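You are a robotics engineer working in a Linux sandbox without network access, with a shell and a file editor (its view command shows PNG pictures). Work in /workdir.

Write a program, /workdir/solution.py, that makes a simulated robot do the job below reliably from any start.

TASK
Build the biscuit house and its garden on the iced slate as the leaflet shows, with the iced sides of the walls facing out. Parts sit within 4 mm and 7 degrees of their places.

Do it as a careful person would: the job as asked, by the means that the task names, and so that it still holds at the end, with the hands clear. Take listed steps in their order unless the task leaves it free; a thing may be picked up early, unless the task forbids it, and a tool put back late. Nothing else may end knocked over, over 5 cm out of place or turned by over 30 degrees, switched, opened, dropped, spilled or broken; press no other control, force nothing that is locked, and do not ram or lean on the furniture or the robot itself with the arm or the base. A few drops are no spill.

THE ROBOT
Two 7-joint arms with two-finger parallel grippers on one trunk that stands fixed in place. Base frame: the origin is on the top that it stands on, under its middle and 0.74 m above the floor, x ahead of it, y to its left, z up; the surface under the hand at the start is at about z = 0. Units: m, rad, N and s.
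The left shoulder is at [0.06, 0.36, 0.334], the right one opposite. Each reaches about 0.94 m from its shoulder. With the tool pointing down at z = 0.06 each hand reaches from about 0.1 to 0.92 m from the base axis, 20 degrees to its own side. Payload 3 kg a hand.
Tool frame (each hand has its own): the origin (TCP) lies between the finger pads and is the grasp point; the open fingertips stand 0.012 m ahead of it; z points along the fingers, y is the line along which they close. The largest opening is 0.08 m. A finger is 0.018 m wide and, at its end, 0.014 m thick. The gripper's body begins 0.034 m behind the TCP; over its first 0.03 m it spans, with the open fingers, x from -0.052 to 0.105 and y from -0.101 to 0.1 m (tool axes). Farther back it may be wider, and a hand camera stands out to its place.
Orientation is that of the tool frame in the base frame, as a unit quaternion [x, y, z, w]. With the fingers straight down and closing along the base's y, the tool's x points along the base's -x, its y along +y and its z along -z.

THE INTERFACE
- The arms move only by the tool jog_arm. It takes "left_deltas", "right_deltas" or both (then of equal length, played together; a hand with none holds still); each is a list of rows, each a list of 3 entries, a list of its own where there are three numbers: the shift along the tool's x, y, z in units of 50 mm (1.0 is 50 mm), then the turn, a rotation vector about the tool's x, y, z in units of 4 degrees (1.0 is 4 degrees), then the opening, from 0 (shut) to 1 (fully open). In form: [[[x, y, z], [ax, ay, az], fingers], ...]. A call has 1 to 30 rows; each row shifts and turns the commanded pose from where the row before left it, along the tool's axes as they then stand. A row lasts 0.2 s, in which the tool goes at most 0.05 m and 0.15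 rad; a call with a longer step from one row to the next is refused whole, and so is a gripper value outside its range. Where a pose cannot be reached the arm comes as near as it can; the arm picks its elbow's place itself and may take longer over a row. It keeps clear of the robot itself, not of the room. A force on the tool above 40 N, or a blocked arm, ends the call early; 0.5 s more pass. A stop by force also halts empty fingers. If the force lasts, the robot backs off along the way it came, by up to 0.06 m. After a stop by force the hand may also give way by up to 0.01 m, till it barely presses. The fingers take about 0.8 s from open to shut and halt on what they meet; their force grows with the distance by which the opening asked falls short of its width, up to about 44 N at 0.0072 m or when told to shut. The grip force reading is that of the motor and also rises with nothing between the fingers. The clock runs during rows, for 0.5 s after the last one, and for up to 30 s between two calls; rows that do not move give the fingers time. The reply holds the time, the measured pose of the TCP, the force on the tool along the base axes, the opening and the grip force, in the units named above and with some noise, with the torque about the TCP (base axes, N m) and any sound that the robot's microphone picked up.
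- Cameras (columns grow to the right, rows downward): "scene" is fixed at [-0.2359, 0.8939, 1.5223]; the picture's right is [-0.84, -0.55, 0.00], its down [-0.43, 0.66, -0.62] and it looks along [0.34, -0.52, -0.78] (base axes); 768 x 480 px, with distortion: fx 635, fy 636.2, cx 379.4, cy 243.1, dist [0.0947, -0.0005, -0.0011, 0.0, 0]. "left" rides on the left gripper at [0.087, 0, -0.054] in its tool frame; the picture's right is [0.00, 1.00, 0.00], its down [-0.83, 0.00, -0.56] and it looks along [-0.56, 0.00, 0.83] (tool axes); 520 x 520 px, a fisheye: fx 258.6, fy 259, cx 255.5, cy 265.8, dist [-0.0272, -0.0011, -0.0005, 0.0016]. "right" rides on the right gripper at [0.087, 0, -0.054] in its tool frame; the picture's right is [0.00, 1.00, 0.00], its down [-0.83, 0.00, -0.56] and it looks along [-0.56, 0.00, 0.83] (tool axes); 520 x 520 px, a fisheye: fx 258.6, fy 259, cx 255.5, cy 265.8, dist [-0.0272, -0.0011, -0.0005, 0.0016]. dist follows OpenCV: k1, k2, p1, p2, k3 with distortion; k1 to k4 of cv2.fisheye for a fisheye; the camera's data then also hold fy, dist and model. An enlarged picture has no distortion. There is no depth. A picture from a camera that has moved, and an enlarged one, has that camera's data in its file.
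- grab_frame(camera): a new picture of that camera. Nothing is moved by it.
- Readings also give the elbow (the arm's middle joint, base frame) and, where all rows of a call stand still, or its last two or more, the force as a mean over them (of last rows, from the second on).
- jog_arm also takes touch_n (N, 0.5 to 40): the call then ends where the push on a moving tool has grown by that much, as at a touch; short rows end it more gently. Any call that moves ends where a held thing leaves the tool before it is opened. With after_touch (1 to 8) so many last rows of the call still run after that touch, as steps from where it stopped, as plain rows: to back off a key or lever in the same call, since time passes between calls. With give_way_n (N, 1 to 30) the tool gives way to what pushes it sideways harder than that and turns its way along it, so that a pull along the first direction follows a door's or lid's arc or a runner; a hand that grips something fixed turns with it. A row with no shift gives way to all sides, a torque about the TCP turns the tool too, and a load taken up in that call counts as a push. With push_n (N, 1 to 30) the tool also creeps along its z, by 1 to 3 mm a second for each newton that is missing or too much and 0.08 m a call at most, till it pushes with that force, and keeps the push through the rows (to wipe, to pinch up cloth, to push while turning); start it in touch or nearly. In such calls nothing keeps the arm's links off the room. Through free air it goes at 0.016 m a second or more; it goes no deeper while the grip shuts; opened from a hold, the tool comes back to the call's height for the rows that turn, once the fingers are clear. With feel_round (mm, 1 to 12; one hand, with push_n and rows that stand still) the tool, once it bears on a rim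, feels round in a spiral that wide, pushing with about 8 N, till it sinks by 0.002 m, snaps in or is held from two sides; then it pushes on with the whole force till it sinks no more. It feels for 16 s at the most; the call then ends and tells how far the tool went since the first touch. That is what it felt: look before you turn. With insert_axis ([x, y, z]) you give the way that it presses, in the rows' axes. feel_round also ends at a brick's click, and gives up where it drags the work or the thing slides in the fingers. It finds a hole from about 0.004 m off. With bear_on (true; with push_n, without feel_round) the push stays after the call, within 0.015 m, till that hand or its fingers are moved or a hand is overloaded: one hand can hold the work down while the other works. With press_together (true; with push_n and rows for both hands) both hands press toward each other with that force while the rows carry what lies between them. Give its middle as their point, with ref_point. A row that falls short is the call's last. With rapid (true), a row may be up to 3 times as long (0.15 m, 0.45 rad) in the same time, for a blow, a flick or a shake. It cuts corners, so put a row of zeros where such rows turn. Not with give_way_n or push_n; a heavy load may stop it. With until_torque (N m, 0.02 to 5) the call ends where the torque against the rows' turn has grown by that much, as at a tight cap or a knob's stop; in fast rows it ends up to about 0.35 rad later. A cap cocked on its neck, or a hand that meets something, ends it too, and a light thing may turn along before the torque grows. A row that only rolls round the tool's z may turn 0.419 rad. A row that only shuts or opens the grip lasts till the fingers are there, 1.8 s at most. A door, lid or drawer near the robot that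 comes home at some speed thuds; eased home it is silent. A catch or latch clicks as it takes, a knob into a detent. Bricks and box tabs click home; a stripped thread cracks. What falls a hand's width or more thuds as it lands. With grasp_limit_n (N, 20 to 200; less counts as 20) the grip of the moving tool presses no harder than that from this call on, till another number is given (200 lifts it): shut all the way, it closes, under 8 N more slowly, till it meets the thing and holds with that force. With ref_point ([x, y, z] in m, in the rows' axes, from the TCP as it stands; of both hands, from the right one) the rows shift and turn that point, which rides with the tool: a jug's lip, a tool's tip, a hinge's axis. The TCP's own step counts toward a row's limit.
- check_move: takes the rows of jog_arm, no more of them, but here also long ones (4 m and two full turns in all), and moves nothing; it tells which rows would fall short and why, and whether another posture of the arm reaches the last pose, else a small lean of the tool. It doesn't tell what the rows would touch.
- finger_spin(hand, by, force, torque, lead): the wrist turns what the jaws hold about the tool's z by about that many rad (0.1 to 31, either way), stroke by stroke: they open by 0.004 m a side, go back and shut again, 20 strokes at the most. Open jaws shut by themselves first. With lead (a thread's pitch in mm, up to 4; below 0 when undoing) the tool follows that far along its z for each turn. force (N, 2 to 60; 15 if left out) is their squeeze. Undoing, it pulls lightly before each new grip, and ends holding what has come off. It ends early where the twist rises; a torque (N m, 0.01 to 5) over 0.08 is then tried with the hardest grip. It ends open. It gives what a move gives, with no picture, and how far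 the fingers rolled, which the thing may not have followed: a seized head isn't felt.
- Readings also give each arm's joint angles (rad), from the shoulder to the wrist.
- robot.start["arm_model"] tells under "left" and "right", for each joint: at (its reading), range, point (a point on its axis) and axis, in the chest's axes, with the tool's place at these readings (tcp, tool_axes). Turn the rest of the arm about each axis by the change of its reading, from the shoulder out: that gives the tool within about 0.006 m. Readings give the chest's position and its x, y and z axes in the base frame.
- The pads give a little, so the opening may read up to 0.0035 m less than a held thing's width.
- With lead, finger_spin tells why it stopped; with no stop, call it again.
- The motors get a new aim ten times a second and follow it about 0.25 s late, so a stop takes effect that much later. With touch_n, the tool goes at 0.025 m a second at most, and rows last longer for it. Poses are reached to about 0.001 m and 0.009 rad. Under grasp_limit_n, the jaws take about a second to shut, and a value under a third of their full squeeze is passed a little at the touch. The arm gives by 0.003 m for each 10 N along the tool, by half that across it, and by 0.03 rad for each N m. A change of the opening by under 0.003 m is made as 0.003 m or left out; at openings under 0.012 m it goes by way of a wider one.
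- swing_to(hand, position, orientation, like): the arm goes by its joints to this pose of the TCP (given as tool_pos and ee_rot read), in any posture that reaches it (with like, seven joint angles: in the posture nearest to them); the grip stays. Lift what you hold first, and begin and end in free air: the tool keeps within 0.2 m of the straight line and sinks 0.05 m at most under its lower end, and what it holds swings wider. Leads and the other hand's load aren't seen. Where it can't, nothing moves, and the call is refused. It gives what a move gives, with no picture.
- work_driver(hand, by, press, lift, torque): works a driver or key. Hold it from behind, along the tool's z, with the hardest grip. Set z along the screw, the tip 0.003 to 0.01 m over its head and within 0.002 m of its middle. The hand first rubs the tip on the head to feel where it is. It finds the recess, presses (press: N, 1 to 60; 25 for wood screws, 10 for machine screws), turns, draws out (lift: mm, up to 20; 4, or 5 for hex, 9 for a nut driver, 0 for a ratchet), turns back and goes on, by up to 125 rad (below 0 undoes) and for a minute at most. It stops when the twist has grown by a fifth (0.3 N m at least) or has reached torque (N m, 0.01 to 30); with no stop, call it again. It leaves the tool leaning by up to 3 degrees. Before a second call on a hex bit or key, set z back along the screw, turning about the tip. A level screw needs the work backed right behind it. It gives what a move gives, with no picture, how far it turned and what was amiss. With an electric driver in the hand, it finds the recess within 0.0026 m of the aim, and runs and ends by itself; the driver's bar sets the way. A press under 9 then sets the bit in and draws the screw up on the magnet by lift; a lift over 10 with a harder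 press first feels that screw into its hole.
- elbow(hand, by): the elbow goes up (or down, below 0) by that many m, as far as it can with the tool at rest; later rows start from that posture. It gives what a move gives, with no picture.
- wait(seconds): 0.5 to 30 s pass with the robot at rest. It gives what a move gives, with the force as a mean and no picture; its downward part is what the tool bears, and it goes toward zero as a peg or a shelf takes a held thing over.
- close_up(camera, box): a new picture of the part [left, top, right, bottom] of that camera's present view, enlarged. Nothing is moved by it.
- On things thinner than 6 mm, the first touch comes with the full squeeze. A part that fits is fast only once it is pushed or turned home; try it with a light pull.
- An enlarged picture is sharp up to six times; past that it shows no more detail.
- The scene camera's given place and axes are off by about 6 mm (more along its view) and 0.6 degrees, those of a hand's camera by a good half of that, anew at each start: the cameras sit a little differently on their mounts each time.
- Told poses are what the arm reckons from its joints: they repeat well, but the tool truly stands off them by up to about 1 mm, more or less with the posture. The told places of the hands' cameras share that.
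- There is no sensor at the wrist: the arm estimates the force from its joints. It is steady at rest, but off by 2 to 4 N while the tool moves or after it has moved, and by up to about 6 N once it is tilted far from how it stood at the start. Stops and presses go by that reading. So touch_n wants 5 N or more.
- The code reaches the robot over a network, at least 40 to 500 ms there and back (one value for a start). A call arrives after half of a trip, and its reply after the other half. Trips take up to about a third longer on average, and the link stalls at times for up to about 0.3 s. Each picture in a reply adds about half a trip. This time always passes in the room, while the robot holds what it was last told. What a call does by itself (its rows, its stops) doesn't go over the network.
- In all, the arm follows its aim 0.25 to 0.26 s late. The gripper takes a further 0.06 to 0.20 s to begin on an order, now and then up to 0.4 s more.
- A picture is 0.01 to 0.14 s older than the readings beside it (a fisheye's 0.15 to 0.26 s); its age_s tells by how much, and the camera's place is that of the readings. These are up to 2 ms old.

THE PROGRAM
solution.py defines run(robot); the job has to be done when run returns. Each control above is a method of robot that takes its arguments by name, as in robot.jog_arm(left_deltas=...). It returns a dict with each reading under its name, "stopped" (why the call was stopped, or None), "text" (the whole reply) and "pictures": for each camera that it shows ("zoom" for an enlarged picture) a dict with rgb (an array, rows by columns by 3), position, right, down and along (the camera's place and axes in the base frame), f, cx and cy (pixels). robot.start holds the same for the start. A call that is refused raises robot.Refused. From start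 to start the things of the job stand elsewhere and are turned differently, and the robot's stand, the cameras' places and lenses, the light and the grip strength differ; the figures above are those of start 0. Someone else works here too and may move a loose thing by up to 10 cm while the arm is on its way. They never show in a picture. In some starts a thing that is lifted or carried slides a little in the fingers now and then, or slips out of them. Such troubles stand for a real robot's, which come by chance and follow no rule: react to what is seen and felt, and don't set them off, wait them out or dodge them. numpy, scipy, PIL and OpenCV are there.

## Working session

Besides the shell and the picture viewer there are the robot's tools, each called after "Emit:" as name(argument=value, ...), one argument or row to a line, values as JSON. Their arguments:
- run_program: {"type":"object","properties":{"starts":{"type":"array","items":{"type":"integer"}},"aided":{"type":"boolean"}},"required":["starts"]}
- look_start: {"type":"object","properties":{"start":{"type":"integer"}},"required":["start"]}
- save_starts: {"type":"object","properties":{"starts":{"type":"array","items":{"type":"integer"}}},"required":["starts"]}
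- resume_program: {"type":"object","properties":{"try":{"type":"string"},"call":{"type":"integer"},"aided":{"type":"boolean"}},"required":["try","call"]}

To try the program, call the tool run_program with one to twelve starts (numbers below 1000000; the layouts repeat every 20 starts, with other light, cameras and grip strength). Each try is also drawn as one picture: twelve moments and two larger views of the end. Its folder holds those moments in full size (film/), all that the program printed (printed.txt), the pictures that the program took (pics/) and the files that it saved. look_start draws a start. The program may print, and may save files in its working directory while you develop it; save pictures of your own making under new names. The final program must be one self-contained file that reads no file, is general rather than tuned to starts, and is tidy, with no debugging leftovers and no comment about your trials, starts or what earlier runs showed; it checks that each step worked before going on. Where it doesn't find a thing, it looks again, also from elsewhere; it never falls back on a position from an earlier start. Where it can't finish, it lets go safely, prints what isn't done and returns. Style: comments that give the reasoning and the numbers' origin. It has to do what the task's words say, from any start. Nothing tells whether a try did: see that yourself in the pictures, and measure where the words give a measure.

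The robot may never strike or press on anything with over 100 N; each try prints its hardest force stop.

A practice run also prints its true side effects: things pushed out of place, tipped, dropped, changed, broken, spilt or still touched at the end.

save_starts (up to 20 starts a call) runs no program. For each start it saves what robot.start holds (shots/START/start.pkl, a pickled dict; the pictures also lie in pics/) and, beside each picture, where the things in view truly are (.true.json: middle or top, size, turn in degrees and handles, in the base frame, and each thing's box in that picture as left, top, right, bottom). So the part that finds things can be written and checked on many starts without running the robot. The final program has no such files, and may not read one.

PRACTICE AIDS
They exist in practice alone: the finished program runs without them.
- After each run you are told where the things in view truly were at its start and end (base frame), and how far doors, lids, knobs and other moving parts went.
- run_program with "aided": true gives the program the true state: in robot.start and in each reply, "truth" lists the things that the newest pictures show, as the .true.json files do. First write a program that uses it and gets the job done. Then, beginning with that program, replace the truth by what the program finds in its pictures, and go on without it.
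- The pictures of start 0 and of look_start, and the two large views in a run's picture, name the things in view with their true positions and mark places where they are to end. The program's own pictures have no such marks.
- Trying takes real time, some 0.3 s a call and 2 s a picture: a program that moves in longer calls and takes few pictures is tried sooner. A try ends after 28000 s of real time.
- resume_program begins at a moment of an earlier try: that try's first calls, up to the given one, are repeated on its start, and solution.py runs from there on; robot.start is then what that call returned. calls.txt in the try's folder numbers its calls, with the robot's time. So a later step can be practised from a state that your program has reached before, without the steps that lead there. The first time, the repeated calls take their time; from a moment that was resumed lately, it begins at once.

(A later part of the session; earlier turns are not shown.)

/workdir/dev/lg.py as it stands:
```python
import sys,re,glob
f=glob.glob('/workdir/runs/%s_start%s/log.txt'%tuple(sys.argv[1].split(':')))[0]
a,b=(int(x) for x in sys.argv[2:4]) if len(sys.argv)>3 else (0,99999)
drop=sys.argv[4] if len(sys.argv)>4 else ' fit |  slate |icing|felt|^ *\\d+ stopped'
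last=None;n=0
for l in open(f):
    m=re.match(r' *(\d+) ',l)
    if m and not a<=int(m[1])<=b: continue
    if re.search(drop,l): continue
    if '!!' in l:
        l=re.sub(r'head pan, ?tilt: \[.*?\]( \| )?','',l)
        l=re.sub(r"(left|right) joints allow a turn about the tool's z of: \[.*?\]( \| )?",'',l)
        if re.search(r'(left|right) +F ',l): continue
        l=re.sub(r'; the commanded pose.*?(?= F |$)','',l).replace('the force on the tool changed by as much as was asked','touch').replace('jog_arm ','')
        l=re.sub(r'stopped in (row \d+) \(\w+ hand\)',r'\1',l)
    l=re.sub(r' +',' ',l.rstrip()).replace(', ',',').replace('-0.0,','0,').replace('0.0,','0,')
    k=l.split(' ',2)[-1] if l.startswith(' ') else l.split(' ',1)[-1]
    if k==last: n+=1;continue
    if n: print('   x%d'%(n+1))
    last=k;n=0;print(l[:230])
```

View /tmp/g.png

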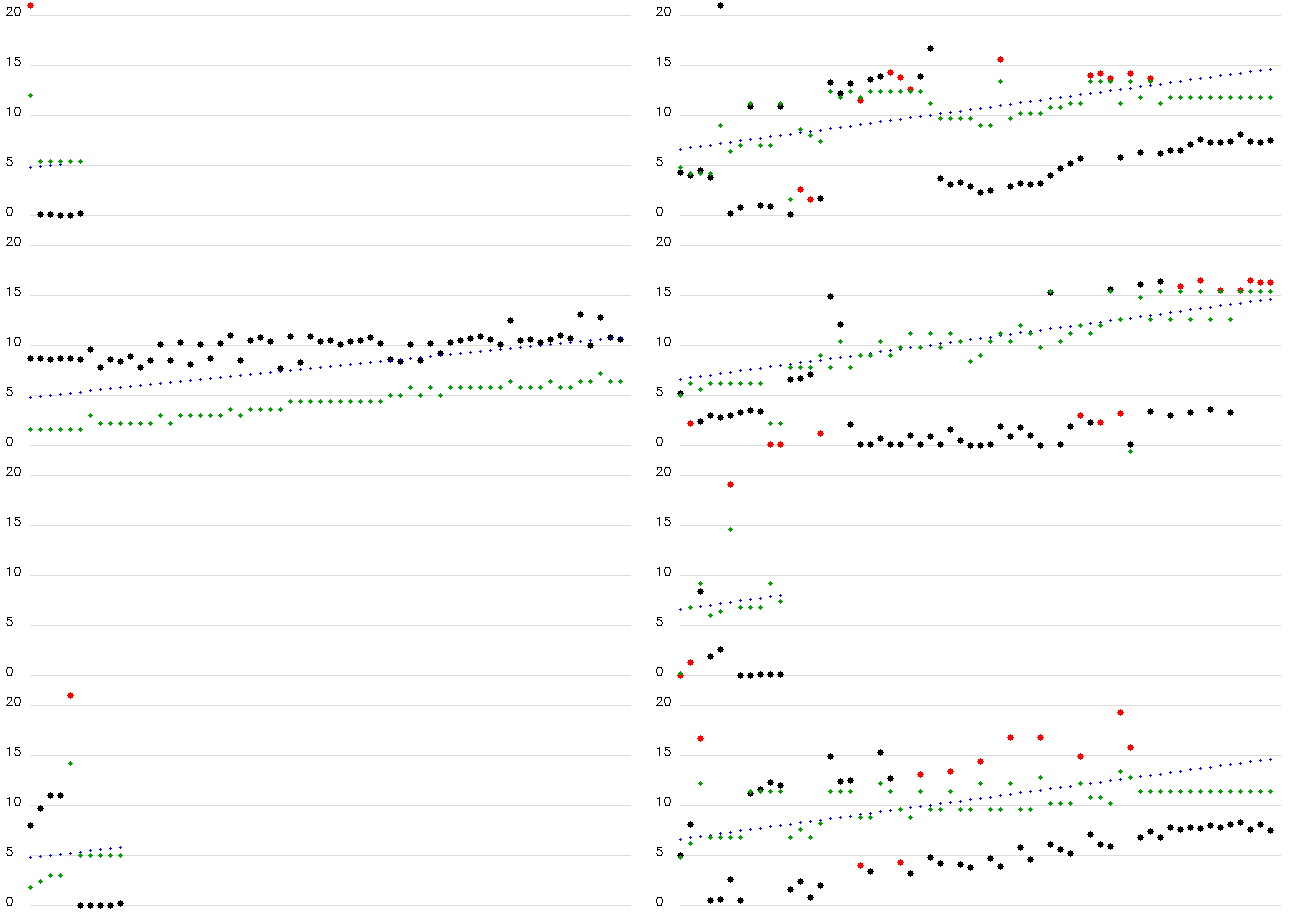

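```bash
cd /workdir; python dev/lg.py 023:61 308 330; awk '$1>=313 && $1<=329' runs/023_start61/trace.txt | sed -E 's/\] \[[-0-9. ]+\] (None|\[[-0-9. ]+\])/]/' | cut -c1-200; ls runs/023_start61/k | grep -i roll; cat dev/lib.py; cat src/j_looking.py
```

```text
 308 loose 0.73 0.86 [0.1 -0.9 -1.9 -0.4 0.4 0.0]
 308 remeasure round window gable 0.73 [0.2 -0.7 -0.8 -0.2 -0.0 -0.1]
 308 JUDGE round window gable [0.2 -0.7 -0.8 -0.2 -0.0 -0.1] [0.001 0.0041] True
 308 remeasure door gable 0.86 [-0.1 -0.1 -1.0 0.3 -0.1 0.0]
 308 JUDGE door gable [-0.1 -0.1 -1.0 0.3 -0.1 0.0] [0.0011 0.0061] True
 308 remeasure roof 0.86 [-0.2 -1.1 -0.1 -0.0 -0.3 0.2]
 308 JUDGE roof [-0.2 -1.1 -0.1 -0.0 -0.3 0.2] [0.0011 0.0067] True
 308 remeasure roof 0.84 [-0.9 0.2 0.1 0.1 0.2 0.2]
 308 JUDGE roof [-0.9 0.2 0.1 0.1 0.2 0.2] [0.001 0.0052] True
 308 == FILL wafer roll clock 489.4 real 1404
 308 PLAN wafer roll left 2.13 [-57.2 -0.0 18.5 169.1 -0.0 61.6]
 311 confirm wafer roll 0.75 0.97 [-0.4 -0.6 0.1 -0.0 -0.2 -0.1]
 316 pinch 0.0008 0.0129 0.1 0.1
 319 pinch 0.001 0.0131 0.4 1.3
 319 grip 0.0131 0.014 [-0.8 0.2 0.1 0.0 -0.1 -0.2]
 325 watcher True [-152.4 1.5 164.4 0.0 0.0 0.0]
 328 held [(359,0.97),(121,0.01),(130,0.14)] [0.4,-1.6,1.1,0,0,0.1,-0.5,-0.1,0,-0.2,2.5,0.9]
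 328 held [(357,0.97),(131,0.0),(144,0.23)] [0.4,-1.6,1.1,0,0,0.1,-0.9,0,-0.2,0,3.2,0.4]
 328 TROUBLE the wafer roll slipped out of the fingers
313 502.4 1431 jog_arm left [258.9 237.1 34.8 -104.0 -104.4 -37.8] 0.0235 [-1.8, -2.3, 0.5] []
314 503.8 1433 jog_arm left [259.0 237.0 35.0 -104.1 -104.2 -37.9] 0.0235 [-1.8, -2.3, 0.6] []
315 506.0 1438 jog_arm left [258.9 237.0 34.9 -104.1 -104.2 -37.9] 0.0129 [-1.7, -2.4, 0.4] []
316 507.1 1440 wait left [258.9 237.0 34.9 -104.1 -104.2 -37.9] 0.0129 [-1.7, -2.2, 0.7] []
317 508.6 1444 jog_arm left [258.9 237.0 34.9 -104.1 -104.2 -37.9] 0.0239 [-1.9, -2.3, 0.4] []
318 510.2 1449 jog_arm left [258.9 237.0 34.9 -104.1 -104.2 -37.9] 0.0131 [-1.7, -2.4, 0.6] []
319 511.3 1452 wait left [258.9 237.0 34.9 -104.1 -104.2 -37.9] 0.0131 [-1.7, -2.4, 0.7] []
320 513.1 1458 jog_arm left [258.7 237.3 55.0 -104.1 -104.2 -37.9] 0.0131 [-0.6, -1.8, -1.3] []
321 515.1 1463 jog_arm left [258.6 237.1 241.2 -104.3 -104.1 -37.8] 0.0129 [-0.2, -3.2, -1.2] []
322 517.5 1467 swing_to right [340.9 -513.9 402.6 44.4 172.1 -0.7] 0.0796 [0.5, 0.6, 0.8] []
323 520.1 1472 swing_to left [421.1 -20.3 240.4 -12.5 -139.5 -4.6] 0.0129 [0.0, -0.2, 0.6] []
324 525.1 1480 swing_to right [184.2 -22.2 382.8 -54.5 162.7 11.2] 0.0796 [-0.8, -1.4, 0.5] []
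325 527.0 1483 swing_to right [212.1 -7.8 276.2 0.2 172.0 0.3] 0.0796 [0.0, -0.9, 1.6] []
326 528.0 1485 wait right [212.1 -7.9 276.4 0.0 172.0 0.3] 0.0796 [-0.1, -0.8, 1.3] []
327 528.0 1486 close_up right [212.1 -7.9 276.4 0.0 172.0 0.3] 0.0796 None 
328 528.0 1488 grab_frame left [421.2 -20.0 240.5 -12.7 -139.5 -4.3] 0.0129 None 
329 531.6 1494 jog_arm left [421.2 -20.0 240.5 -12.7 -139.5 -4.3] 0.08 [0.1, -0.1, 0.8] []
0311_confirm_waferroll.pkl
0412_confirm_waferroll.pkl
0526_confirm_waferroll.pkl
0714_confirm_waferroll.pkl
import glob,pickle,json,os,sys,time,types
import numpy as np
np.set_printoptions(precision=4,suppress=True,linewidth=170)
for _f in sorted(glob.glob('/workdir/src/*.py')): exec(compile(open(_f).read(),_f,'exec'),globals())
def start_of(n): return pickle.load(open(f'/workdir/shots/{n%20}/start.pkl','rb'))
def truth(n):
    al={}
    for f in glob.glob(f'/workdir/shots/{n%20}/pics/*.true.json'):
        for x in json.load(open(f))['things']: al[(x['name'],tuple(x['centre']))]=x
    return list(al.values())
def thaw(d,eye):
    v=View.__new__(View);v.__dict__.update(d);l=Lens.__new__(Lens);l.__dict__.update(d['lens']);v.lens=l
    b=Solids();b.__dict__.update(d['robot_bodies']);v.robot_bodies=b;v.eye=eye;return v
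def load_survey(d):
    eyes={};out=[]
    for h,t,v in pickle.load(open(d+'/views.pkl','rb')):
        if h not in eyes:
            e=Eye.__new__(Eye);e.mount=inv(v['tool'])@v['told'];e.correction=np.eye(4);e.white=np.ones(3,np.float32);eyes[h]=e
        w=thaw(v,eyes[h]);w.lens.centre=w.lens.centre+(0 if w.lens.bend is None else np.array(FISHEYE_OFFSET));w.tag=t;w.hand=h;out.append(w)
    return out,eyes
SURVEYS=sorted(glob.glob('/workdir/runs/009_start*')+glob.glob('/workdir/runs/010_start*'))
def num(d): return int(d.split('start')[-1].split('_')[0].split('/')[0])
def save(ims,cols=None,f='/workdir/pics/m.png'):
    ims=[np.uint8(np.clip(i,0,255)) for i in ims];ims=[np.dstack([i]*3) if i.ndim==2 else i for i in ims]
    cols=cols or len(ims);h=max(i.shape[0] for i in ims);w=max(i.shape[1] for i in ims)
    m=np.zeros((h*((len(ims)+cols-1)//cols),w*cols,3),np.uint8)
    for k,i in enumerate(ims):m[k//cols*h:k//cols*h+i.shape[0],k%cols*w:k%cols*w+i.shape[1]]=i
    cv2.imwrite(f,m[...,::-1])
def six(T): return np.r_[T[:3,3]*1000,np.degrees(rotvec_of(T))].round(2)
KINDS={'door gable':DOOR_GABLE,'round window gable':WINDOW_GABLE,'biscuit wall':WALL,'biscuit roof':ROOF,'wafer roll':ROLL,'chocolate stick':STICK,'large star biscuit':STARS[0],'medium star biscuit':STARS[1],'small star biscuit':STARS[2],'tiny star biscuit':STARS[3],'meringue tip':TIP,'sugar snowman':SNOWMAN,'biscuit fence':FENCE}
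def true_parts(n):
    out=[]
    for x in truth(n):
        if x['name'] in KINDS:
            k=KINDS[x['name']];y=radians(x['yaw']+(90 if k is ROLL else 0));z=x['centre'][2]-x['size'][2]/2
            out.append((k,planar(*x['centre'][:2],z,y),x))
    return out
def calibrated(d):
    f=d+'/cal.pkl';vs,eyes=load_survey(d)
    if not os.path.exists(f):
        r={}
        for h in HANDS:
            mine=[v for v in vs if v.hand==h]
            s=calibrate(eyes[h],[v for v in mine if v.tag in('mid','calz','b0','b1','b3')],spot_slate(mine[0]));r[h]=(eyes[h].correction,s)
        pickle.dump(r,open(f,'wb'))
    r=pickle.load(open(f,'rb'))
    for h in HANDS:
        eyes[h].correction=r[h][0];g=np.array([(x,y,ICING_TOP) for x in np.arange(.03,.06,.004) for y in np.arange(-.03,.08,.004)])
        eyes[h].white=white_of([v for v in vs if v.hand==h and v.tag=='calz'],r[h][1])
    return vs,eyes,r['left'][1]
def mask(v,k,T):
    m=np.zeros(v.rgb.shape[:2],np.uint8)
    for f in k.mesh.faces: cv2.fillPoly(m,[np.int32(v.project(apply(T,f))*8)],1,shift=3)
    return m

PAL={'biscuit':(200,80,0),'wafer':(255,255,0),'chocolate':(120,0,200),'green':(0,220,0),'meringue':(0,255,255),'sugar':(255,255,255),'red':(255,0,0),'board':(110,110,110),'table':(60,60,60)}
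def classes(v): return sum(v.likeness(k)[...,None]*np.float32(c) for k,c in PAL.items())

def overlay(v,k,T,size=260,solids=Solids(),rad=None):
    c=v.project(apply(T,k.middle));r=(rad or k.radius*1.25)/v.pixel_size(apply(T,k.middle));sc=size/(2*r)
    M=np.float32([[sc,0,size/2-sc*c[0]],[0,sc,size/2-sc*c[1]]]);im=cv2.warpAffine(v.rgb,M,(size,size),flags=cv2.INTER_CUBIC)
    m=match_part(k,T,v,.001,solids);P=outline(k,T,v)[0]
    for p in v.project(apply(T,P)): cv2.circle(im,tuple(np.int32((M@np.r_[p,1])*8).tolist()),6,(0,0,255),-1,shift=3)
    for p,e in zip((m.pixels+m.peaks[:,None]*m.normals)[m.found],m.misses(T)): cv2.circle(im,tuple(np.int32((M@np.r_[p,1])*8).tolist()),6,(0,255,0) if abs(e)<2.5 else (255,0,0),-1,shift=3)
    return im[::-1,::-1].copy()

class FakeRobot:
    def __init__(s,n): s.start=start_of(n)
def true_scene(n):
    T={x['name']:x for x in truth(n)};sc=Scene([])
    g=T['door gable'];s=T['chocolate stick'];sl=T['iced slate']
    G=planar(*g['centre'][:2],0,radians(g['yaw']+90));S=planar(*s['centre'][:2],0,radians(s['yaw']+90))
    sc.boards=[G@shift(-.036,-.052),S@shift(-.1,.095)];sc.slate=planar(*sl['centre'][:2],0,radians(sl['yaw']))
    sc.room=furniture(max(b[0,3] for b in sc.boards)+.14,-.58 if g['centre'][1]<.33 else -.53 if n==15 else -.48)+box(1.2,1.2,(-.1,0))
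    for k,P,x in true_parts(n):
        if k is ROOF:P[2,3]=.018
        if k is TIP and x['tilt']>45:P=shift(*x['centre'])@turn(-1.02*Z)@ALONG_X@shift(*-k.middle)
        sc.parts.append(Part(k,P));sc.racks+=k.rack.at(P)
    have=[p.kind for p in sc.parts]
    for k,P in((TIP,S@shift(-.09,0,.01)),(SNOWMAN,G@shift(-.135,-.13,.01)),(STARS[3],S@shift(-.18,0,.01))):
        if k not in have and sc.part_solids().distance(P[:3,3]+.005*Z)>.02:sc.parts.append(Part(k,P))
    return sc

ALLK={k.name:k for k in KINDS.values()}
def kept(run,call,tag=''):
    f=sorted(glob.glob('/workdir/runs/%s*/k/%04d_%s*.pkl'%(run,call,tag)))[0]
    tag,name,pose,vs,sol=pickle.load(open(f,'rb'));out=[]
    for d in vs:
        e=Eye.__new__(Eye);e.__dict__.update(d['eye']);v=thaw(d,e);v.rgb=cv2.imdecode(d['rgb'],1);out.append(v)
    S=Solids();S.__dict__.update(sol);return ALLK[name],pose,out,S
def dots(im,M,px,col,r=6):
    for p in px:
        if abs(p).max()<3000: cv2.circle(im,tuple(np.int32((M@np.r_[p,1])*8).tolist()),r,col,-1,shift=3)
def rect(half,z,mid=(0,0),n=40):
    t=np.linspace(-1,1,n);o=np.ones(n);return np.c_[np.r_[np.c_[t,o],np.c_[t,-o],np.c_[o,t],np.c_[-o,t]]*half+mid,np.full(4*n,z)]
def crop(v,c,rad,size):
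    p=v.project(c);r=rad/v.pixel_size(c);sc=size/(2*r);M=np.float32([[sc,0,size/2-sc*p[0]],[0,sc,size/2-sc*p[1]]])
    return cv2.warpAffine(v.rgb,M,(size,size),flags=cv2.INTER_CUBIC),M
def ov(run,call,tag='',size=520,rad=None):
    k,T,vs,S=kept(run,call,tag);return [overlay(v,k,T,size,S,rad) for v in vs]
def ovs(run,call,slate=None,tag='',size=520,rad=None):
    k,T,vs,S=kept(run,call,tag);out=[]
    for v in vs:
        im=overlay(v,k,T,size,S,rad)[::-1,::-1].copy()
        if slate is not None:
            _,M=crop(v,apply(T,k.middle),rad or k.radius*1.25,size)
            m=match_slate(v,slate,.0007,S.only(S.poses[:,2,3]>.03)+k.solids.at(T));P=apply(slate,slate_edges(apply(inv(slate),v.position))[0])
            dots(im,M,v.project(P),(255,0,255));e=np.abs(m.misses(slate))<2;mp=(m.pixels+m.peaks[:,None]*m.normals)[m.found];dots(im,M,mp[e],(0,255,255));dots(im,M,mp[~e],(255,128,0))
        out.append(im[::-1,::-1])
    return out
def state(run,call=None):
    fs=sorted(glob.glob('/workdir/runs/%s*/k/*_state.pkl'%run));f=fs[-1] if call is None else [x for x in fs if int(x.split('/')[-1][:4])<=call][-1]
    return pickle.load(open(f,'rb'))
class KinRobot:
    class Refused(Exception): pass
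    def __init__(s,n): s.start=start_of(n);s.swings=[]
def builder(run,call,n=None):
    d=state(run,call);b=Builder(KinRobot(num(run) if n is None else n));s=b.scene;P=[p for st in b.steps for p in st];K={p.kind.name:p.kind for p in P}
    for a,e,q in zip(b.arms,d['eyes'],d['joints']):a.eye.correction,a.eye.white=e;a.joints=q;a.pose=a.kinematics.forward(q)[0][0]
    s.slate,s.boards,s.area=d['slate'],d['boards'],d['area'];s.racks=Solids();s.racks.__dict__.update(d['racks']);s.room=Solids();s.room.__dict__.update(d['room'])
    for p,x in zip(P,d['done']):p.part=x or None
    for nm,T,i in d['parts']:
        p=Part(K[nm],T);s.parts.append(p)
        if i is not None:p.place=P[i];P[i].part=p;P[i].is_done=True
    return b,P
def swing_stats(a,q0,q1):
    Q=np.linspace(q0,q1,25);t,sp=a.kinematics.forward(Q);o=a.other.bodies()
    skin=COARSE_BODY_SKIN@np.swapaxes(t[:,:3,:3],1,2)+t[:,None,:3,3]
    def c(S): return min(S.distance(skin).min(),(S.distance(sp[:,MOVING_LINKS])-RADII[MOVING_LINKS]).min())
    p=t[:,:3,3];return np.array([c(o),c(MAST),a.kinematics.self_clearance(t,sp).min(),norm(p-np.linspace(p[0],p[-1],25),axis=1).max(),min(p[0,2],p[-1,2])-p[:,2].min(),a.kinematics.slack(q1),np.abs(q1-q0).max()])
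import re
def at_call(run,call):
    """Builder with the scene of the last fill and the joints at this call."""
    b,P=builder(run,call);A={a.hand:a for a in b.arms}
    for l in open('/workdir/runs/%s/trace.txt'%run):
        w=l.split()
        if int(w[0])>call:break
        a=A[w[4]];a.joints=np.array(re.findall(r'\[([^\]]*)\]',l)[1].split(),float);a.pose=a.kinematics.forward(a.joints)[0][0]
    return b,P
def parts_of(arm,q,S):
    t,sp=arm.kinematics.forward(q);skin=COARSE_BODY_SKIN@np.swapaxes(t[:,:3,:3],1,2)+t[:,None,:3,3]
    return np.round([S.distance(skin).min(),(S.distance(sp[:,MOVING_LINKS])-RADII[MOVING_LINKS]).min()],3)

# ---------------------------------------------------------------- looking

SLATE_CORNERS = lattice([-SLATE_HALF[0], SLATE_HALF[0]], [-SLATE_HALF[1], SLATE_HALF[1]], [0, ICING_TOP])
# The directions from which the left hand surveys its half of the bench; the right one mirrors them:
# target x and y, heading and pitch in degrees, distance.
OVERVIEW = (0.33, 0.0, -30, 78, 0.42)
BENCH_VIEWS = [(0.42, 0.27, 0, 58, 0.34), (0.36, 0.30, 90, 68, 0.36), (0.28, 0.40, -175, 72, 0.36),
               (0.38, 0.38, -80, 72, 0.36)]
GOOD_FIT, POOR_FIT = 0.33, 0.2      # see quality()
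# What to expect of the slate in a view, given another one: each posture has its own error.
BETWEEN_POSTURES = [0.002, 0.002, 0.001, radians(0.15), radians(0.15), radians(0.3)]
# The pads fix a part along the line on which they close; it may slide and swivel between them.
IN_THE_FINGERS = [0.003, 0.001, 0.002, 0.02, 0.1, 0.04]


def alike(kind):
    """Until their icing has been looked at, the two gables are alike."""
    return DOOR_GABLE if kind is WINDOW_GABLE else kind


def slate_rims(slate):
    """The piped rims of grooves and sockets, which hide the foot of a part."""
    return SLATE_SOLIDS.at(slate).only(slice(1, None))


def fit_held(kind, pose, pads, own, watched, slate, solids, looseness=1.0):
    """Fits a held part and the slate together, in the holding hand's view and the other one's.
    `slate` is as the other hand sees it. Gives the poses of both as the holding arm reckons, and
    how well the views agree with the part's."""
    spreads = np.array(BETWEEN_POSTURES + IN_THE_FINGERS)
    if kind in STARS:
        spreads[11] = 0.15
    elif kind.colours == "biscuit":     # gripped by its faces, it lies flat on the pads
        spreads[[9, 11]] = 0.004
    spreads[6:] *= looseness
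    in_pads, hiding = inv(pads) @ pose, solids + slate_rims(slate)

    def poses(numbers):
        S, P = slate @ nudge(numbers[:6]), pads @ nudge(numbers[6:]) @ in_pads
        return S, P, slate @ inv(S) @ P

    def match(numbers, reach):
        S, P, seen = poses(numbers)
        return [match_slate(own, S, reach, solids + kind.solids.at(P)), match_part(kind, P, own, reach, hiding),
                match_part(kind, seen, watched, reach, hiding)]

    offset = inv(slate) @ fit_slate(own, slate, solids + kind.solids.at(pose))[0]
    numbers = np.r_[offset[:3, 3], rotvec_of(offset), np.zeros(6)]
    numbers[6:] = best_guess(match(numbers, 0.007)[1:], lambda six: poses(np.r_[numbers[:6], six])[1:], spreads[6:])
    for reach in (0.002, 0.0013, 0.001):
        matches = match(numbers, reach)
        numbers = solve(lambda u: np.concatenate([softened(m.misses(T)) for m, T in zip(matches, poses(u))]),
                        spreads, numbers)
    S, P, seen = poses(numbers)
    note("  held", [(len(m.points), float(round(agreement([m], T), 2))) for m, T in zip(matches, (S, P, seen))],
         (numbers * np.array([1000] * 3 + [57.3] * 3 + [1000] * 3 + [57.3] * 3)).round(1).tolist())
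    return S, P, (agreement(matches[1:2], P) + agreement(matches[2:], seen)) / 2


class Lookout:
    """Takes the pictures that tell where things are, and keeps the scene up to date."""

    def __init__(self, arms, pilot):
        self.arms, self.pilot, self.scene = arms, pilot, pilot.scene
        self.is_watched = False

    def aim(self, arm, target, heading, pitch, distance):
        """Brings the camera to see the target from about this direction (in degrees)."""
        choices = [(abs(turned) / 60 + steeper / 12 + 12 * farther,
                    viewpoint(arm, target, radians(heading + turned), radians(pitch + steeper), distance + farther))
                   for turned in (0, 15, -15, 30, -30, 60, -60) for steeper in (0, 8, 16) for farther in (0, 0.05)]
        arm.open_wide()
        if not self.pilot.go_to_one_of(arm, choices):
            return False
        arm.rest()
        return True

    def overview(self, arm):
        x, y, heading, pitch, distance = OVERVIEW
        if not self.aim(arm, np.array([x, y, 0]), heading * arm.side, pitch, distance):
            raise Trouble("the %s hand can't get over the bench" % arm.hand)
        return arm.snap()

    def bench_views(self, arm, turned=0):
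        views = []
        for x, y, heading, pitch, distance in BENCH_VIEWS:
            target = np.array([x, y * arm.side, 0])
            if self.aim(arm, target, (heading + turned) * arm.side, pitch, distance):
                views += [arm.snap(), arm.snap(disc(target, 0.17))]
        return views

    def calibrate(self, arm):
        """Calibrates the arm's camera on the slate; gives its views of the bench. Where the
        close views don't agree, the slate was moved in between, and it starts anew."""
        for _ in range(3):
            wide = self.overview(arm)
            slate = spot_slate(wide)
            close = [arm.snap(disc(slate[:3, 3], 0.15)) for heading in (-130, -40, 50)
                     if self.aim(arm, slate[:3, 3], heading * arm.side, 76, 0.33)]
            views = [wide] + self.bench_views(arm)
            slate = calibrate(arm.eye, close + views[:1] + views[1::2], slate)
            agreed = [agreement([match_slate(view, slate, 0.0015, Solids())], slate) for view in close]
            note("calibrated", arm.hand, np.round(agreed, 2), slate[:3, 3].round(4), round(math.degrees(yaw_of(slate)), 2))
            if len(agreed) > 1 and min(agreed) > 0.4:
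                arm.eye.white, self.scene.slate = white_of(close, slate), slate
                return views
        raise Trouble("the slate was not found")

    def free_arms(self):
        return [arm for arm in self.arms if not arm.load]

    def survey(self, places, views=None):
        """Finds the boards and the parts for these places anew: where they were before, anywhere
        on the bench, fallen into their places, and at last in pictures from other sides."""
        scene = self.scene
        views = views or [view for arm in self.free_arms() for view in self.bench_views(arm)]
        scene.read_bench(views)
        before = [part for part in scene.parts if not part.place]
        scene.parts = [part for part in scene.parts if part.place]
        missing, found = [alike(place.kind) for place in places], []

        def look(least, candidates=None):
            for part in scene.find(missing, candidates or scene.likely_stances(missing, views), views, least):
                missing.remove(part.kind)
                found.append(part)

        if before:
            look(GOOD_FIT, [(alike(part.kind), [slightly_turned(part.kind, part.pose)]) for part in before])
        look(GOOD_FIT)
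        look(0.8 * GOOD_FIT)
        if missing:
            views = views + [view for arm in self.free_arms() for view in self.bench_views(arm, 45)]
            look(0.8 * GOOD_FIT)
            look(POOR_FIT, [(alike(p.kind), [slightly_turned(p.kind, scene.slate @ p.pose)]) for p in places[:3]])
            look(POOR_FIT)
        redness = {part: self.face_out(part, views) for part in found if part.kind in (DOOR_GABLE, WALL)}
        gables = sorted((part for part in redness if part.kind is DOOR_GABLE), key=redness.get)
        wanted = [place.kind for place in places]
        if WINDOW_GABLE in wanted and gables and (DOOR_GABLE not in wanted or redness[gables[0]] < 0.05):
            gables[0].kind = WINDOW_GABLE

    def face_out(self, part, views):
        """Turns a biscuit's frame so that the icing is on its -y side; gives the share of red there."""
        solids = self.scene.part_solids(part)
        shares = decoration(part, views, solids)
        for side in (1, -1):
            arm = max(self.free_arms(), key=lambda arm: arm.side * part.middle[1])
            if np.ptp(shares.sum(1)) < 0.04 and self.aim(arm, part.middle, math.degrees(yaw_of(part.pose)) + 90 * side,
                                                         50, 0.26):
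                views = views + [arm.snap(disc(part.middle, 0.08))]
                shares = decoration(part, views, solids)
        note("icing", part.kind.name, shares.round(2).tolist())
        if shares[1].sum() > shares[0].sum():
            part.pose = part.pose @ turn(pi * Z)
        return shares[:, 1].max()

    def confirm(self, arm, part):
        """Measures a part from just above its grasp; tells whether it is still there."""
        kind = part.kind
        view = arm.snap(apply(part.pose, kind.mesh.points))
        solids = self.scene.part_solids(part) + kind.rack.at(part.pose)
        pose = search(kind, slightly_turned(kind, part.pose), lattice(steps(0.004, 0.002), steps(0.004, 0.002), [0]),
                      [view], solids)[1]
        tilt = 0.02 if part.is_upright else 0.1
        pose, agreed = refine(kind, pose, [view], [0.002, 0.002, 0.0005, tilt, tilt, 0.1], solids)
        rating = quality(kind, pose, agreed, [view], solids)
        note(" confirm", kind.name, round(rating, 2), round(agreed, 2), show(inv(part.pose) @ pose))
        keep("confirm", kind, pose, [view], solids)
        if rating > POOR_FIT:
            self.scene.lay(part, pose)
        return rating > POOR_FIT

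    def post_watcher(self, arm, goal, postures):
        """Brings the other hand's camera to where it sees a part at its goal, and the slate,
        from another side than the holding hand's camera does."""
        watcher, target = arm.other, goal.middle
        tool = arm.kinematics.forward(postures[-1])[0][0]
        own_sight = unit(target - (tool @ arm.eye.mount)[:3, 3])
        hiding = self.scene.part_solids() + self.scene.room.above(0.03) + arm.bodies(postures[-1]) + MAST
        skin = apply(goal.pose, goal.kind.skin)
        rim = apply(self.scene.slate, slate_edges(Z)[0][::8])
        choices = []
        for heading, pitch, distance in itertools.product(around(18), (22, 30, 40, 52), (0.32, 0.40, 0.50, 0.62)):
            pose = viewpoint(watcher, target, heading, radians(pitch), distance)
            camera = (pose @ watcher.eye.mount)[:3, 3]
            across = norm(np.cross(own_sight, unit(target - camera)))
            seen = (1 - hiding.hide(camera, skin).mean()) * (1 - hiding.hide(camera, rim).mean())
            cramped = 10 * max(0, 0.2 - pose[0, 3])         # beside the mast
            choices.append((5 * (1 - seen * across) + 3 * distance + abs(pitch - 30) / 100 + cramped, pose))
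        watcher.open_wide()
        self.is_watched = self.pilot.go_to_one_of(watcher, choices, union(arm.bodies(joints) for joints in postures))
        note(" watcher", self.is_watched, show(inv(shift(*target)) @ shift(*watcher.pose[:3, 3])))
        watcher.rest()

    def both_views(self, arm, part):
        """The hand's own view and the watcher's, with the slate as the watcher sees it. Where the
        other hand has found no place to watch from, the own camera stands in for it."""
        scene, watcher = self.scene, arm.other if self.is_watched else arm
        watched = watcher.snap(np.r_[apply(scene.slate, SLATE_CORNERS), apply(part.pose, part.kind.skin)])
        slate, agreed = fit_slate(watched, scene.slate, scene.part_solids(part) + part.solids)
        note("  slate", round(agreed, 2), show(inv(scene.slate) @ slate))
        if agreed < 0.35:
            keep("lost", part.kind, scene.slate, [watched], scene.part_solids(part) + part.solids)
            raise Trouble("the slate is not where it was")
        return arm.snap(), watched, slate

    def gauge(self, arm, is_known=True):
        """Measures where the part sits in the fingers, and where the slate is as this arm reckons.
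        Gives both views, brought into line with that. Near its place much of the part is hidden,
        so a grasp that is known already gives way only to a fit that is clearly better."""
        part, kind = arm.load, arm.load.kind
        part.pose, pads = arm.pose @ inv(arm.grasp), arm.pose @ shift(z=PAD_MIDDLE)
        own, watched, seen_slate = self.both_views(arm, part)
        solids = self.scene.part_solids()

        def fit(guess, looseness, best=(None, None, -1)):
            new = fit_held(kind, guess, pads, own, watched, seen_slate, solids, looseness)
            return new if new[2] > best[2] + 0.07 else best

        best = fit(part.pose, 0.25 if is_known else 1)
        if is_known and best[2] < 0.85:
            best = fit(part.pose, 1, best)
        if best[2] < 0.65:
            # It may have slid, swivelled between the pads or, as a star, turned round its axis.
            poses = [pads @ turn(radians(a) * Y) @ inv(pads) @ part.pose @ turn(radians(b) * Z)
                     for a in range(-30, 31, 6) for b in ((-15, 0, 15, 30) if kind in STARS else (0,))]
            shifts = lattice(steps(0.009, 0.003), [0], np.arange(-0.006, 0.016, 0.003)) @ pads[:3, :3].T
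            best = fit(search(kind, poses, shifts, [own, watched], solids + slate_rims(seen_slate))[1], 1, best)
        slate, pose, agreed = best
        if agreed < 0.5 and arm.squeeze < PINCH_FORCE / 3:
            arm.lose()
        watched.told = slate @ inv(seen_slate) @ watched.told
        keep("gauge", kind, pose, [own, watched], solids + slate_rims(slate))
        self.scene.set_slate(slate)
        if agreed > 0.3:
            part.pose, arm.grasp = pose, inv(pose) @ arm.pose
        return [own, watched]

    def remeasure(self, part, place, views):
        """Fits a part at its place; tells whether it is there. Much of it is hidden there, so the fit
        starts from what the place allows: in a slot, a part can only lean."""
        kind, solids = part.kind, self.scene.part_solids(part) + slate_rims(self.scene.slate)
        seat = min((self.scene.slate @ place.pose @ turn(angle * Z) for angle in kind.turns),
                   key=lambda pose: apart(pose, part.pose)[1])
        spreads = [0.001, 0.0005, 0.0007, 0.04, 0.02, 0.01] if place.is_slot else [0.0015, 0.0015, 0.001, 0.02, 0.02, 0.08]
        pose, agreed = refine(kind, seat, views, spreads, solids, frame=seat @ shift(z=0.005))
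        if agreed < 0.8:
            loose = refine(kind, part.pose, views, [0.005] * 3 + [0.1, 0.1, 0.25], solids)
            note("  loose", round(agreed, 2), round(loose[1], 2), show(inv(seat) @ loose[0]))
            pose, agreed = loose if loose[1] > agreed + 0.15 else (pose, agreed)
        note(" remeasure", kind.name, round(agreed, 2), show(inv(seat) @ pose))
        keep("remeasure%d" % (1000 * place.pose[0, 3]), kind, pose, views, solids)
        if agreed > 0.4:
            part.pose = pose
        return agreed > 0.4

    def inspect(self, arm, part, place):
        """Measures a part that this hand has just let go of; tells whether it is there."""
        own, watched, slate = self.both_views(arm, part)
        watched.told = self.scene.slate @ inv(slate) @ watched.told
        return self.remeasure(part, place, [own, watched])

    def slate_views(self):
        """Close views of the slate from several sides, all brought into line with its pose in the
        scene. If they don't show it where it was, it is looked for from above."""
        scene, arms = self.scene, self.free_arms()
        for _ in range(3):
            fits, corners = [], apply(scene.slate, np.r_[SLATE_CORNERS, SLATE_CORNERS * [0.8, 0.8, 8]])
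            for arm, heading in itertools.product(arms, (-130, -40, 30)[:4 - len(arms)]):
                if self.aim(arm, apply(scene.slate, 0.04 * Z), heading * arm.side, 52, 0.33):
                    view = arm.snap(corners)
                    fits.append((view, *fit_slate(view, scene.slate, scene.part_solids())))
            note(" slate views", [round(fit[2], 2) for fit in fits])
            fits = [fit for fit in fits if fit[2] > 0.5]
            if len(fits) > 1:
                scene.set_slate(planar(*np.mean([fit[1][:2, 3] for fit in fits], 0), 0, yaw_of(fits[0][1])))
                for view, slate, _ in fits:
                    view.told = scene.slate @ inv(slate) @ view.told
                return [fit[0] for fit in fits]
            view = self.overview(arms[0])
            scene.set_slate(spot_slate(view))
            scene.set_slate(fit_slate(view, scene.slate, scene.part_solids())[0])
        raise Trouble("the slate was not found")
```

```bash
cd /workdir; python dev/lg.py 023:66 205 290 | cut -c1-150; python dev/lg.py 023:63 255 331 | cut -c1-150
```

```text
 205 confirm wall 0.51 0.63 [2.0 0.5 0.3 0.6 0.2 -0.2]
 209 grip 0.0059 0.006 [-0.3 0.3 1.0 -0.2 0.2 -0.4]
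 214 watcher True [47.1 267.4 140.7 0.0 0.0 0.0]
 217 held [(429,0.99),(137,0.94),(73,0.99)] [-1.0,0.5,-0.6,0.1,-0.1,0.1,-1.5,1.4,1.2,0.1,-0.1,-0.4]
 222 held [(325,0.84),(75,0.91),(122,0.7)] [-1.8,0.6,-0.8,0.1,0,0,-0.1,0,-0.2,0,-0.1,0.0]
 222 held [(326,0.83),(74,0.91),(95,0.86)] [-1.7,0.6,-0.7,0.1,0,0,2.8,-0.1,-0.4,0,-0.1,-0.0]
 225 held [(315,0.84),(64,0.98),(124,0.71)] [-1.4,0.8,-0.4,0.1,0,0,-0.1,-0.1,0.3,0,0.1,-0.0]
 225 held [(316,0.84),(62,0.98),(124,0.7)] [-1.4,0.8,-0.5,0.1,0,0,-0.1,-0.2,0.4,0,0.1,-0.1]
 230 held [(200,0.98),(65,0.95),(27,0.67)] [-2.0,1.1,-0.2,0.1,0,-0.1,-0.8,0,-0.1,0,-0.2,-0.0]
 230 held [(200,0.97),(64,0.95),(35,0.97)] [-2.0,1.1,-0.2,0.1,0,-0.1,-2.8,0,-0.3,0,0.1,-0.0]
 230 seated wall [-1.6 0.2 0.5 -0.1 -0.2 0.0]
 235 remeasure wall 0.99 [-1.4 -0.1 -0.7 -0.1 -0.2 0.1]
 235 JUDGE wall [-1.4 -0.1 -0.7 -0.1 -0.2 0.1] [0.0016 0.0036] True
 254 remeasure round window gable 0.95 [0.1 -0.7 -0.8 -0.1 -0.1 -0.0]
 254 JUDGE round window gable [0.1 -0.7 -0.8 -0.1 -0.1 -0.0] [0.001 0.0027] True
 254 remeasure door gable 0.96 [0.1 0.1 -0.9 0.1 0.0 -0.3]
 254 JUDGE door gable [0.1 0.1 -0.9 0.1 0.0 -0.3] [0.0009 0.0047] True
 254 loose 0.8 0.84 [2.1 -4.4 -0.4 -4.9 0.1 -0.5]
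 254 remeasure wall 0.8 [-0.4 -0.2 -0.6 -0.1 0.1 -0.6]
 254 JUDGE wall [-0.4 -0.2 -0.6 -0.1 0.1 -0.6] [0.0007 0.01 ] True
 254 loose 0.68 0.8 [2.9 -4.1 -0.3 -5.3 -0.1 0.0]
 254 remeasure wall 0.68 [0.0 -0.2 -0.3 -0.9 -0.2 0.0]
 254 JUDGE wall [0.0 -0.2 -0.3 -0.9 -0.2 0.0] [0.0004 0.0158] True
 254 == FILL roof clock 514.9 real 1317
 254 PLAN roof right 0.37 [0.9 -0.0 22.4 -0.0 -165.0 -0.0]
 257 confirm roof 0.78 1.0 [-2.0 -0.6 1.7 -0.2 0.9 -0.1]
 262 grip 0.0162 0.018 [0.5 0.5 -0.3 -0.1 0.0 -0.1]
 266 watcher True [25.9 151.1 166.3 0.0 0.0 0.0]
 269 held [(400,0.86),(292,0.73),(126,0.52)] [-1.0,0.3,-0.2,0.1,0.1,-0.1,-3.7,1.3,4.4,-0.5,-4.2,-0.8]
 269 held [(400,0.84),(275,0.55),(109,0.59)] [-1.1,0.2,-0.5,0,0,0,-3.0,1.4,1.1,-0.5,4.0,-0.4]
 273 held [(266,0.9),(292,0.54),(206,0.8)] [-1.0,0.1,-0.5,-0.2,-0.2,0.1,0.6,0.2,-1.3,0.2,-0.5,0.4]
 273 held [(265,0.91),(295,0.48),(206,0.8)] [-1.0,0.1,-0.3,-0.1,-0.1,0,0.8,0.4,-1.6,0.3,-0.6,0.4]
 276 held [(266,0.91),(284,0.5),(206,0.77)] [-0.9,0.2,0.2,0,0,0,0,0,0,0.2,-1.4,0.4]
 276 held [(266,0.91),(296,0.52),(206,0.77)] [-0.9,0.2,0.1,0,0,0,-0.1,0,0,0.3,-1.4,0.2]
   x2
 282 held [(250,0.88),(273,0.54),(202,0.67)] [-0.5,0.1,0.2,-0.1,0.2,0,0.1,0.2,0.5,-0.1,-2.0,-0.2]
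 282 held [(253,0.88),(273,0.56),(198,0.69)] [-0.5,0,0.1,0,0.1,0,-0.7,0.4,1.9,0,-4.5,-0.1]
 282 held [(253,0.88),(273,0.56),(198,0.69)] [-0.5,0,0.1,0,0.1,0,-0.8,0.4,-1.1,0,1.5,-0.1]
 282 seated roof [0.9 0.1 -0.6 -0.3 -2.1 0.1]
 288 loose 0.18 0.27 [-5.7 2.0 6.5 -0.0 4.8 0.4]
 288 remeasure roof 0.18 [-1.1 -0.8 3.3 -0.3 -0.1 6.8]
 288 TROUBLE the roof did not stay in its place
 259 watcher True [46.6 266.2 139.1 0.0 0.0 0.0]
 262 held [(451,0.93),(126,0.94),(88,0.98)] [-1.2,1.3,-0.4,0.1,-0.1,0.1,0.6,0.3,0.6,0,0,-0.2]
 267 held [(283,0.87),(66,0.92),(122,0.71)] [-0.6,1.4,0.1,0,0.1,0.1,-0.1,-0.2,-0.3,0,0.3,-0.0]
 267 held [(283,0.87),(64,0.88),(95,0.88)] [-0.4,1.4,0.2,0,0.1,0.1,2.7,-0.2,-0.6,0,0.3,-0.1]
 274 held [(172,0.99),(69,0.91),(36,0.97)] [-1.0,1.3,0,0.1,0,0,-0.6,0.2,-0.2,0,0.2,-0.0]
 274 seated wall [0.4 -0.3 0.3 -0.0 -0.6 0.2]
 279 remeasure wall 0.94 [0.1 -0.1 -0.8 0.0 -0.3 0.2]
 279 JUDGE wall [0.1 -0.1 -0.8 0.0 -0.3 0.2] [0.0009 0.0061] True
 298 remeasure round window gable 0.97 [-0.1 -0.5 -1.1 0.1 -0.1 -0.4]
 298 JUDGE round window gable [-0.1 -0.5 -1.1 0.1 -0.1 -0.4] [0.0013 0.0068] True
 298 remeasure door gable 0.94 [-0.4 -0.2 -1.0 0.1 0.1 -0.1]
 298 JUDGE door gable [-0.4 -0.2 -1.0 0.1 0.1 -0.1] [0.0011 0.0022] True
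 298 loose 0.78 0.88 [-1.6 -0.8 -0.6 -0.5 0.1 0.2]
 298 remeasure wall 0.78 [-1.3 -0.3 -0.6 0.0 0.1 0.1]
 298 JUDGE wall [-1.3 -0.3 -0.6 0.0 0.1 0.1] [0.0014 0.0028] True
 298 loose 0.73 0.78 [3.9 -3.7 -0.1 -4.3 -0.2 0.2]
 298 remeasure wall 0.73 [0.1 -0.4 -0.2 -0.6 -0.2 0.2]
 298 JUDGE wall [0.1 -0.4 -0.2 -0.6 -0.2 0.2] [0.0003 0.0118] True
 298 == FILL roof clock 493.5 real 1403
 298 PLAN roof right 0.37 [0.9 0.0 22.4 0.0 -165.0 0.0]
 301 confirm roof 0.78 1.0 [-0.2 0.2 2.4 -0.1 0.7 0.1]
 304 grip 0.016 0.018 [0.2 0.4 -0.1 0.0 -0.0 -0.1]
 308 watcher True [26.2 150.8 164.3 0.0 0.0 0.0]
 311 held [(411,0.88),(287,0.53),(194,0.32)] [-0.6,1.3,-0.7,0,0,0,-2.6,0.5,2.9,-0.1,4.0,0.1]
 311 held [(411,0.89),(283,0.46),(140,0.55)] [-0.5,1.3,-0.5,0,0.1,0,-3.0,-1.7,1.8,-0.8,8.3,-2.3]
 315 held [(265,0.97),(286,0.42),(206,0.71)] [-0.4,0.4,-0.8,-0.2,-0.2,0.2,1.9,0.1,-2.1,0.8,0.5,0.8]
 315 held [(266,0.98),(287,0.51),(206,0.73)] [-0.4,0.5,-0.2,0,0.1,0.1,1.4,2.2,-3.5,0.3,0.3,2.6]
 315 held [(263,0.98),(277,0.56),(184,0.62)] [-0.4,0.5,-0.3,0,0,0.1,-2.3,-0.8,-1.2,0.7,2.2,2.2]
 318 held [(261,0.99),(288,0.4),(206,0.71)] [-0.6,1.0,-0.2,-0.1,0.1,0.1,0.4,-0.1,-0.4,0.5,-0.6,0.2]
 318 held [(262,0.99),(290,0.45),(206,0.71)] [-0.7,1.0,-0.1,0,0.1,0.1,-0.2,0.6,-1.0,0.3,-0.7,1.0]
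   x2
 325 held [(246,0.97),(280,0.36),(206,0.65)] [-0.5,1.0,0.3,0,0.1,0.1,0.5,-0.1,-0.4,0.1,-1.1,0.0]
 325 held [(248,0.96),(281,0.36),(198,0.64)] [-0.5,1.0,0.3,0,0.1,0.1,-0.4,0.1,1.1,-0.3,-4.2,0.4]
 325 held [(237,1.0),(287,0.54),(345,0.45)] [-0.5,1.0,0.2,0,0.1,0.1,-1.1,-0.8,-1.7,-0.6,1.3,1.5]
 325 seated roof [0.8 0.1 0.2 0.1 -0.9 -0.1]
 330 loose 0.15 0.11 [-0.9 -2.6 -1.6 1.3 -9.0 -16.6]
 330 remeasure roof 0.15 [0.0 -0.8 1.2 -0.4 -3.2 7.0]
 330 TROUBLE the roof did not stay in its place
```

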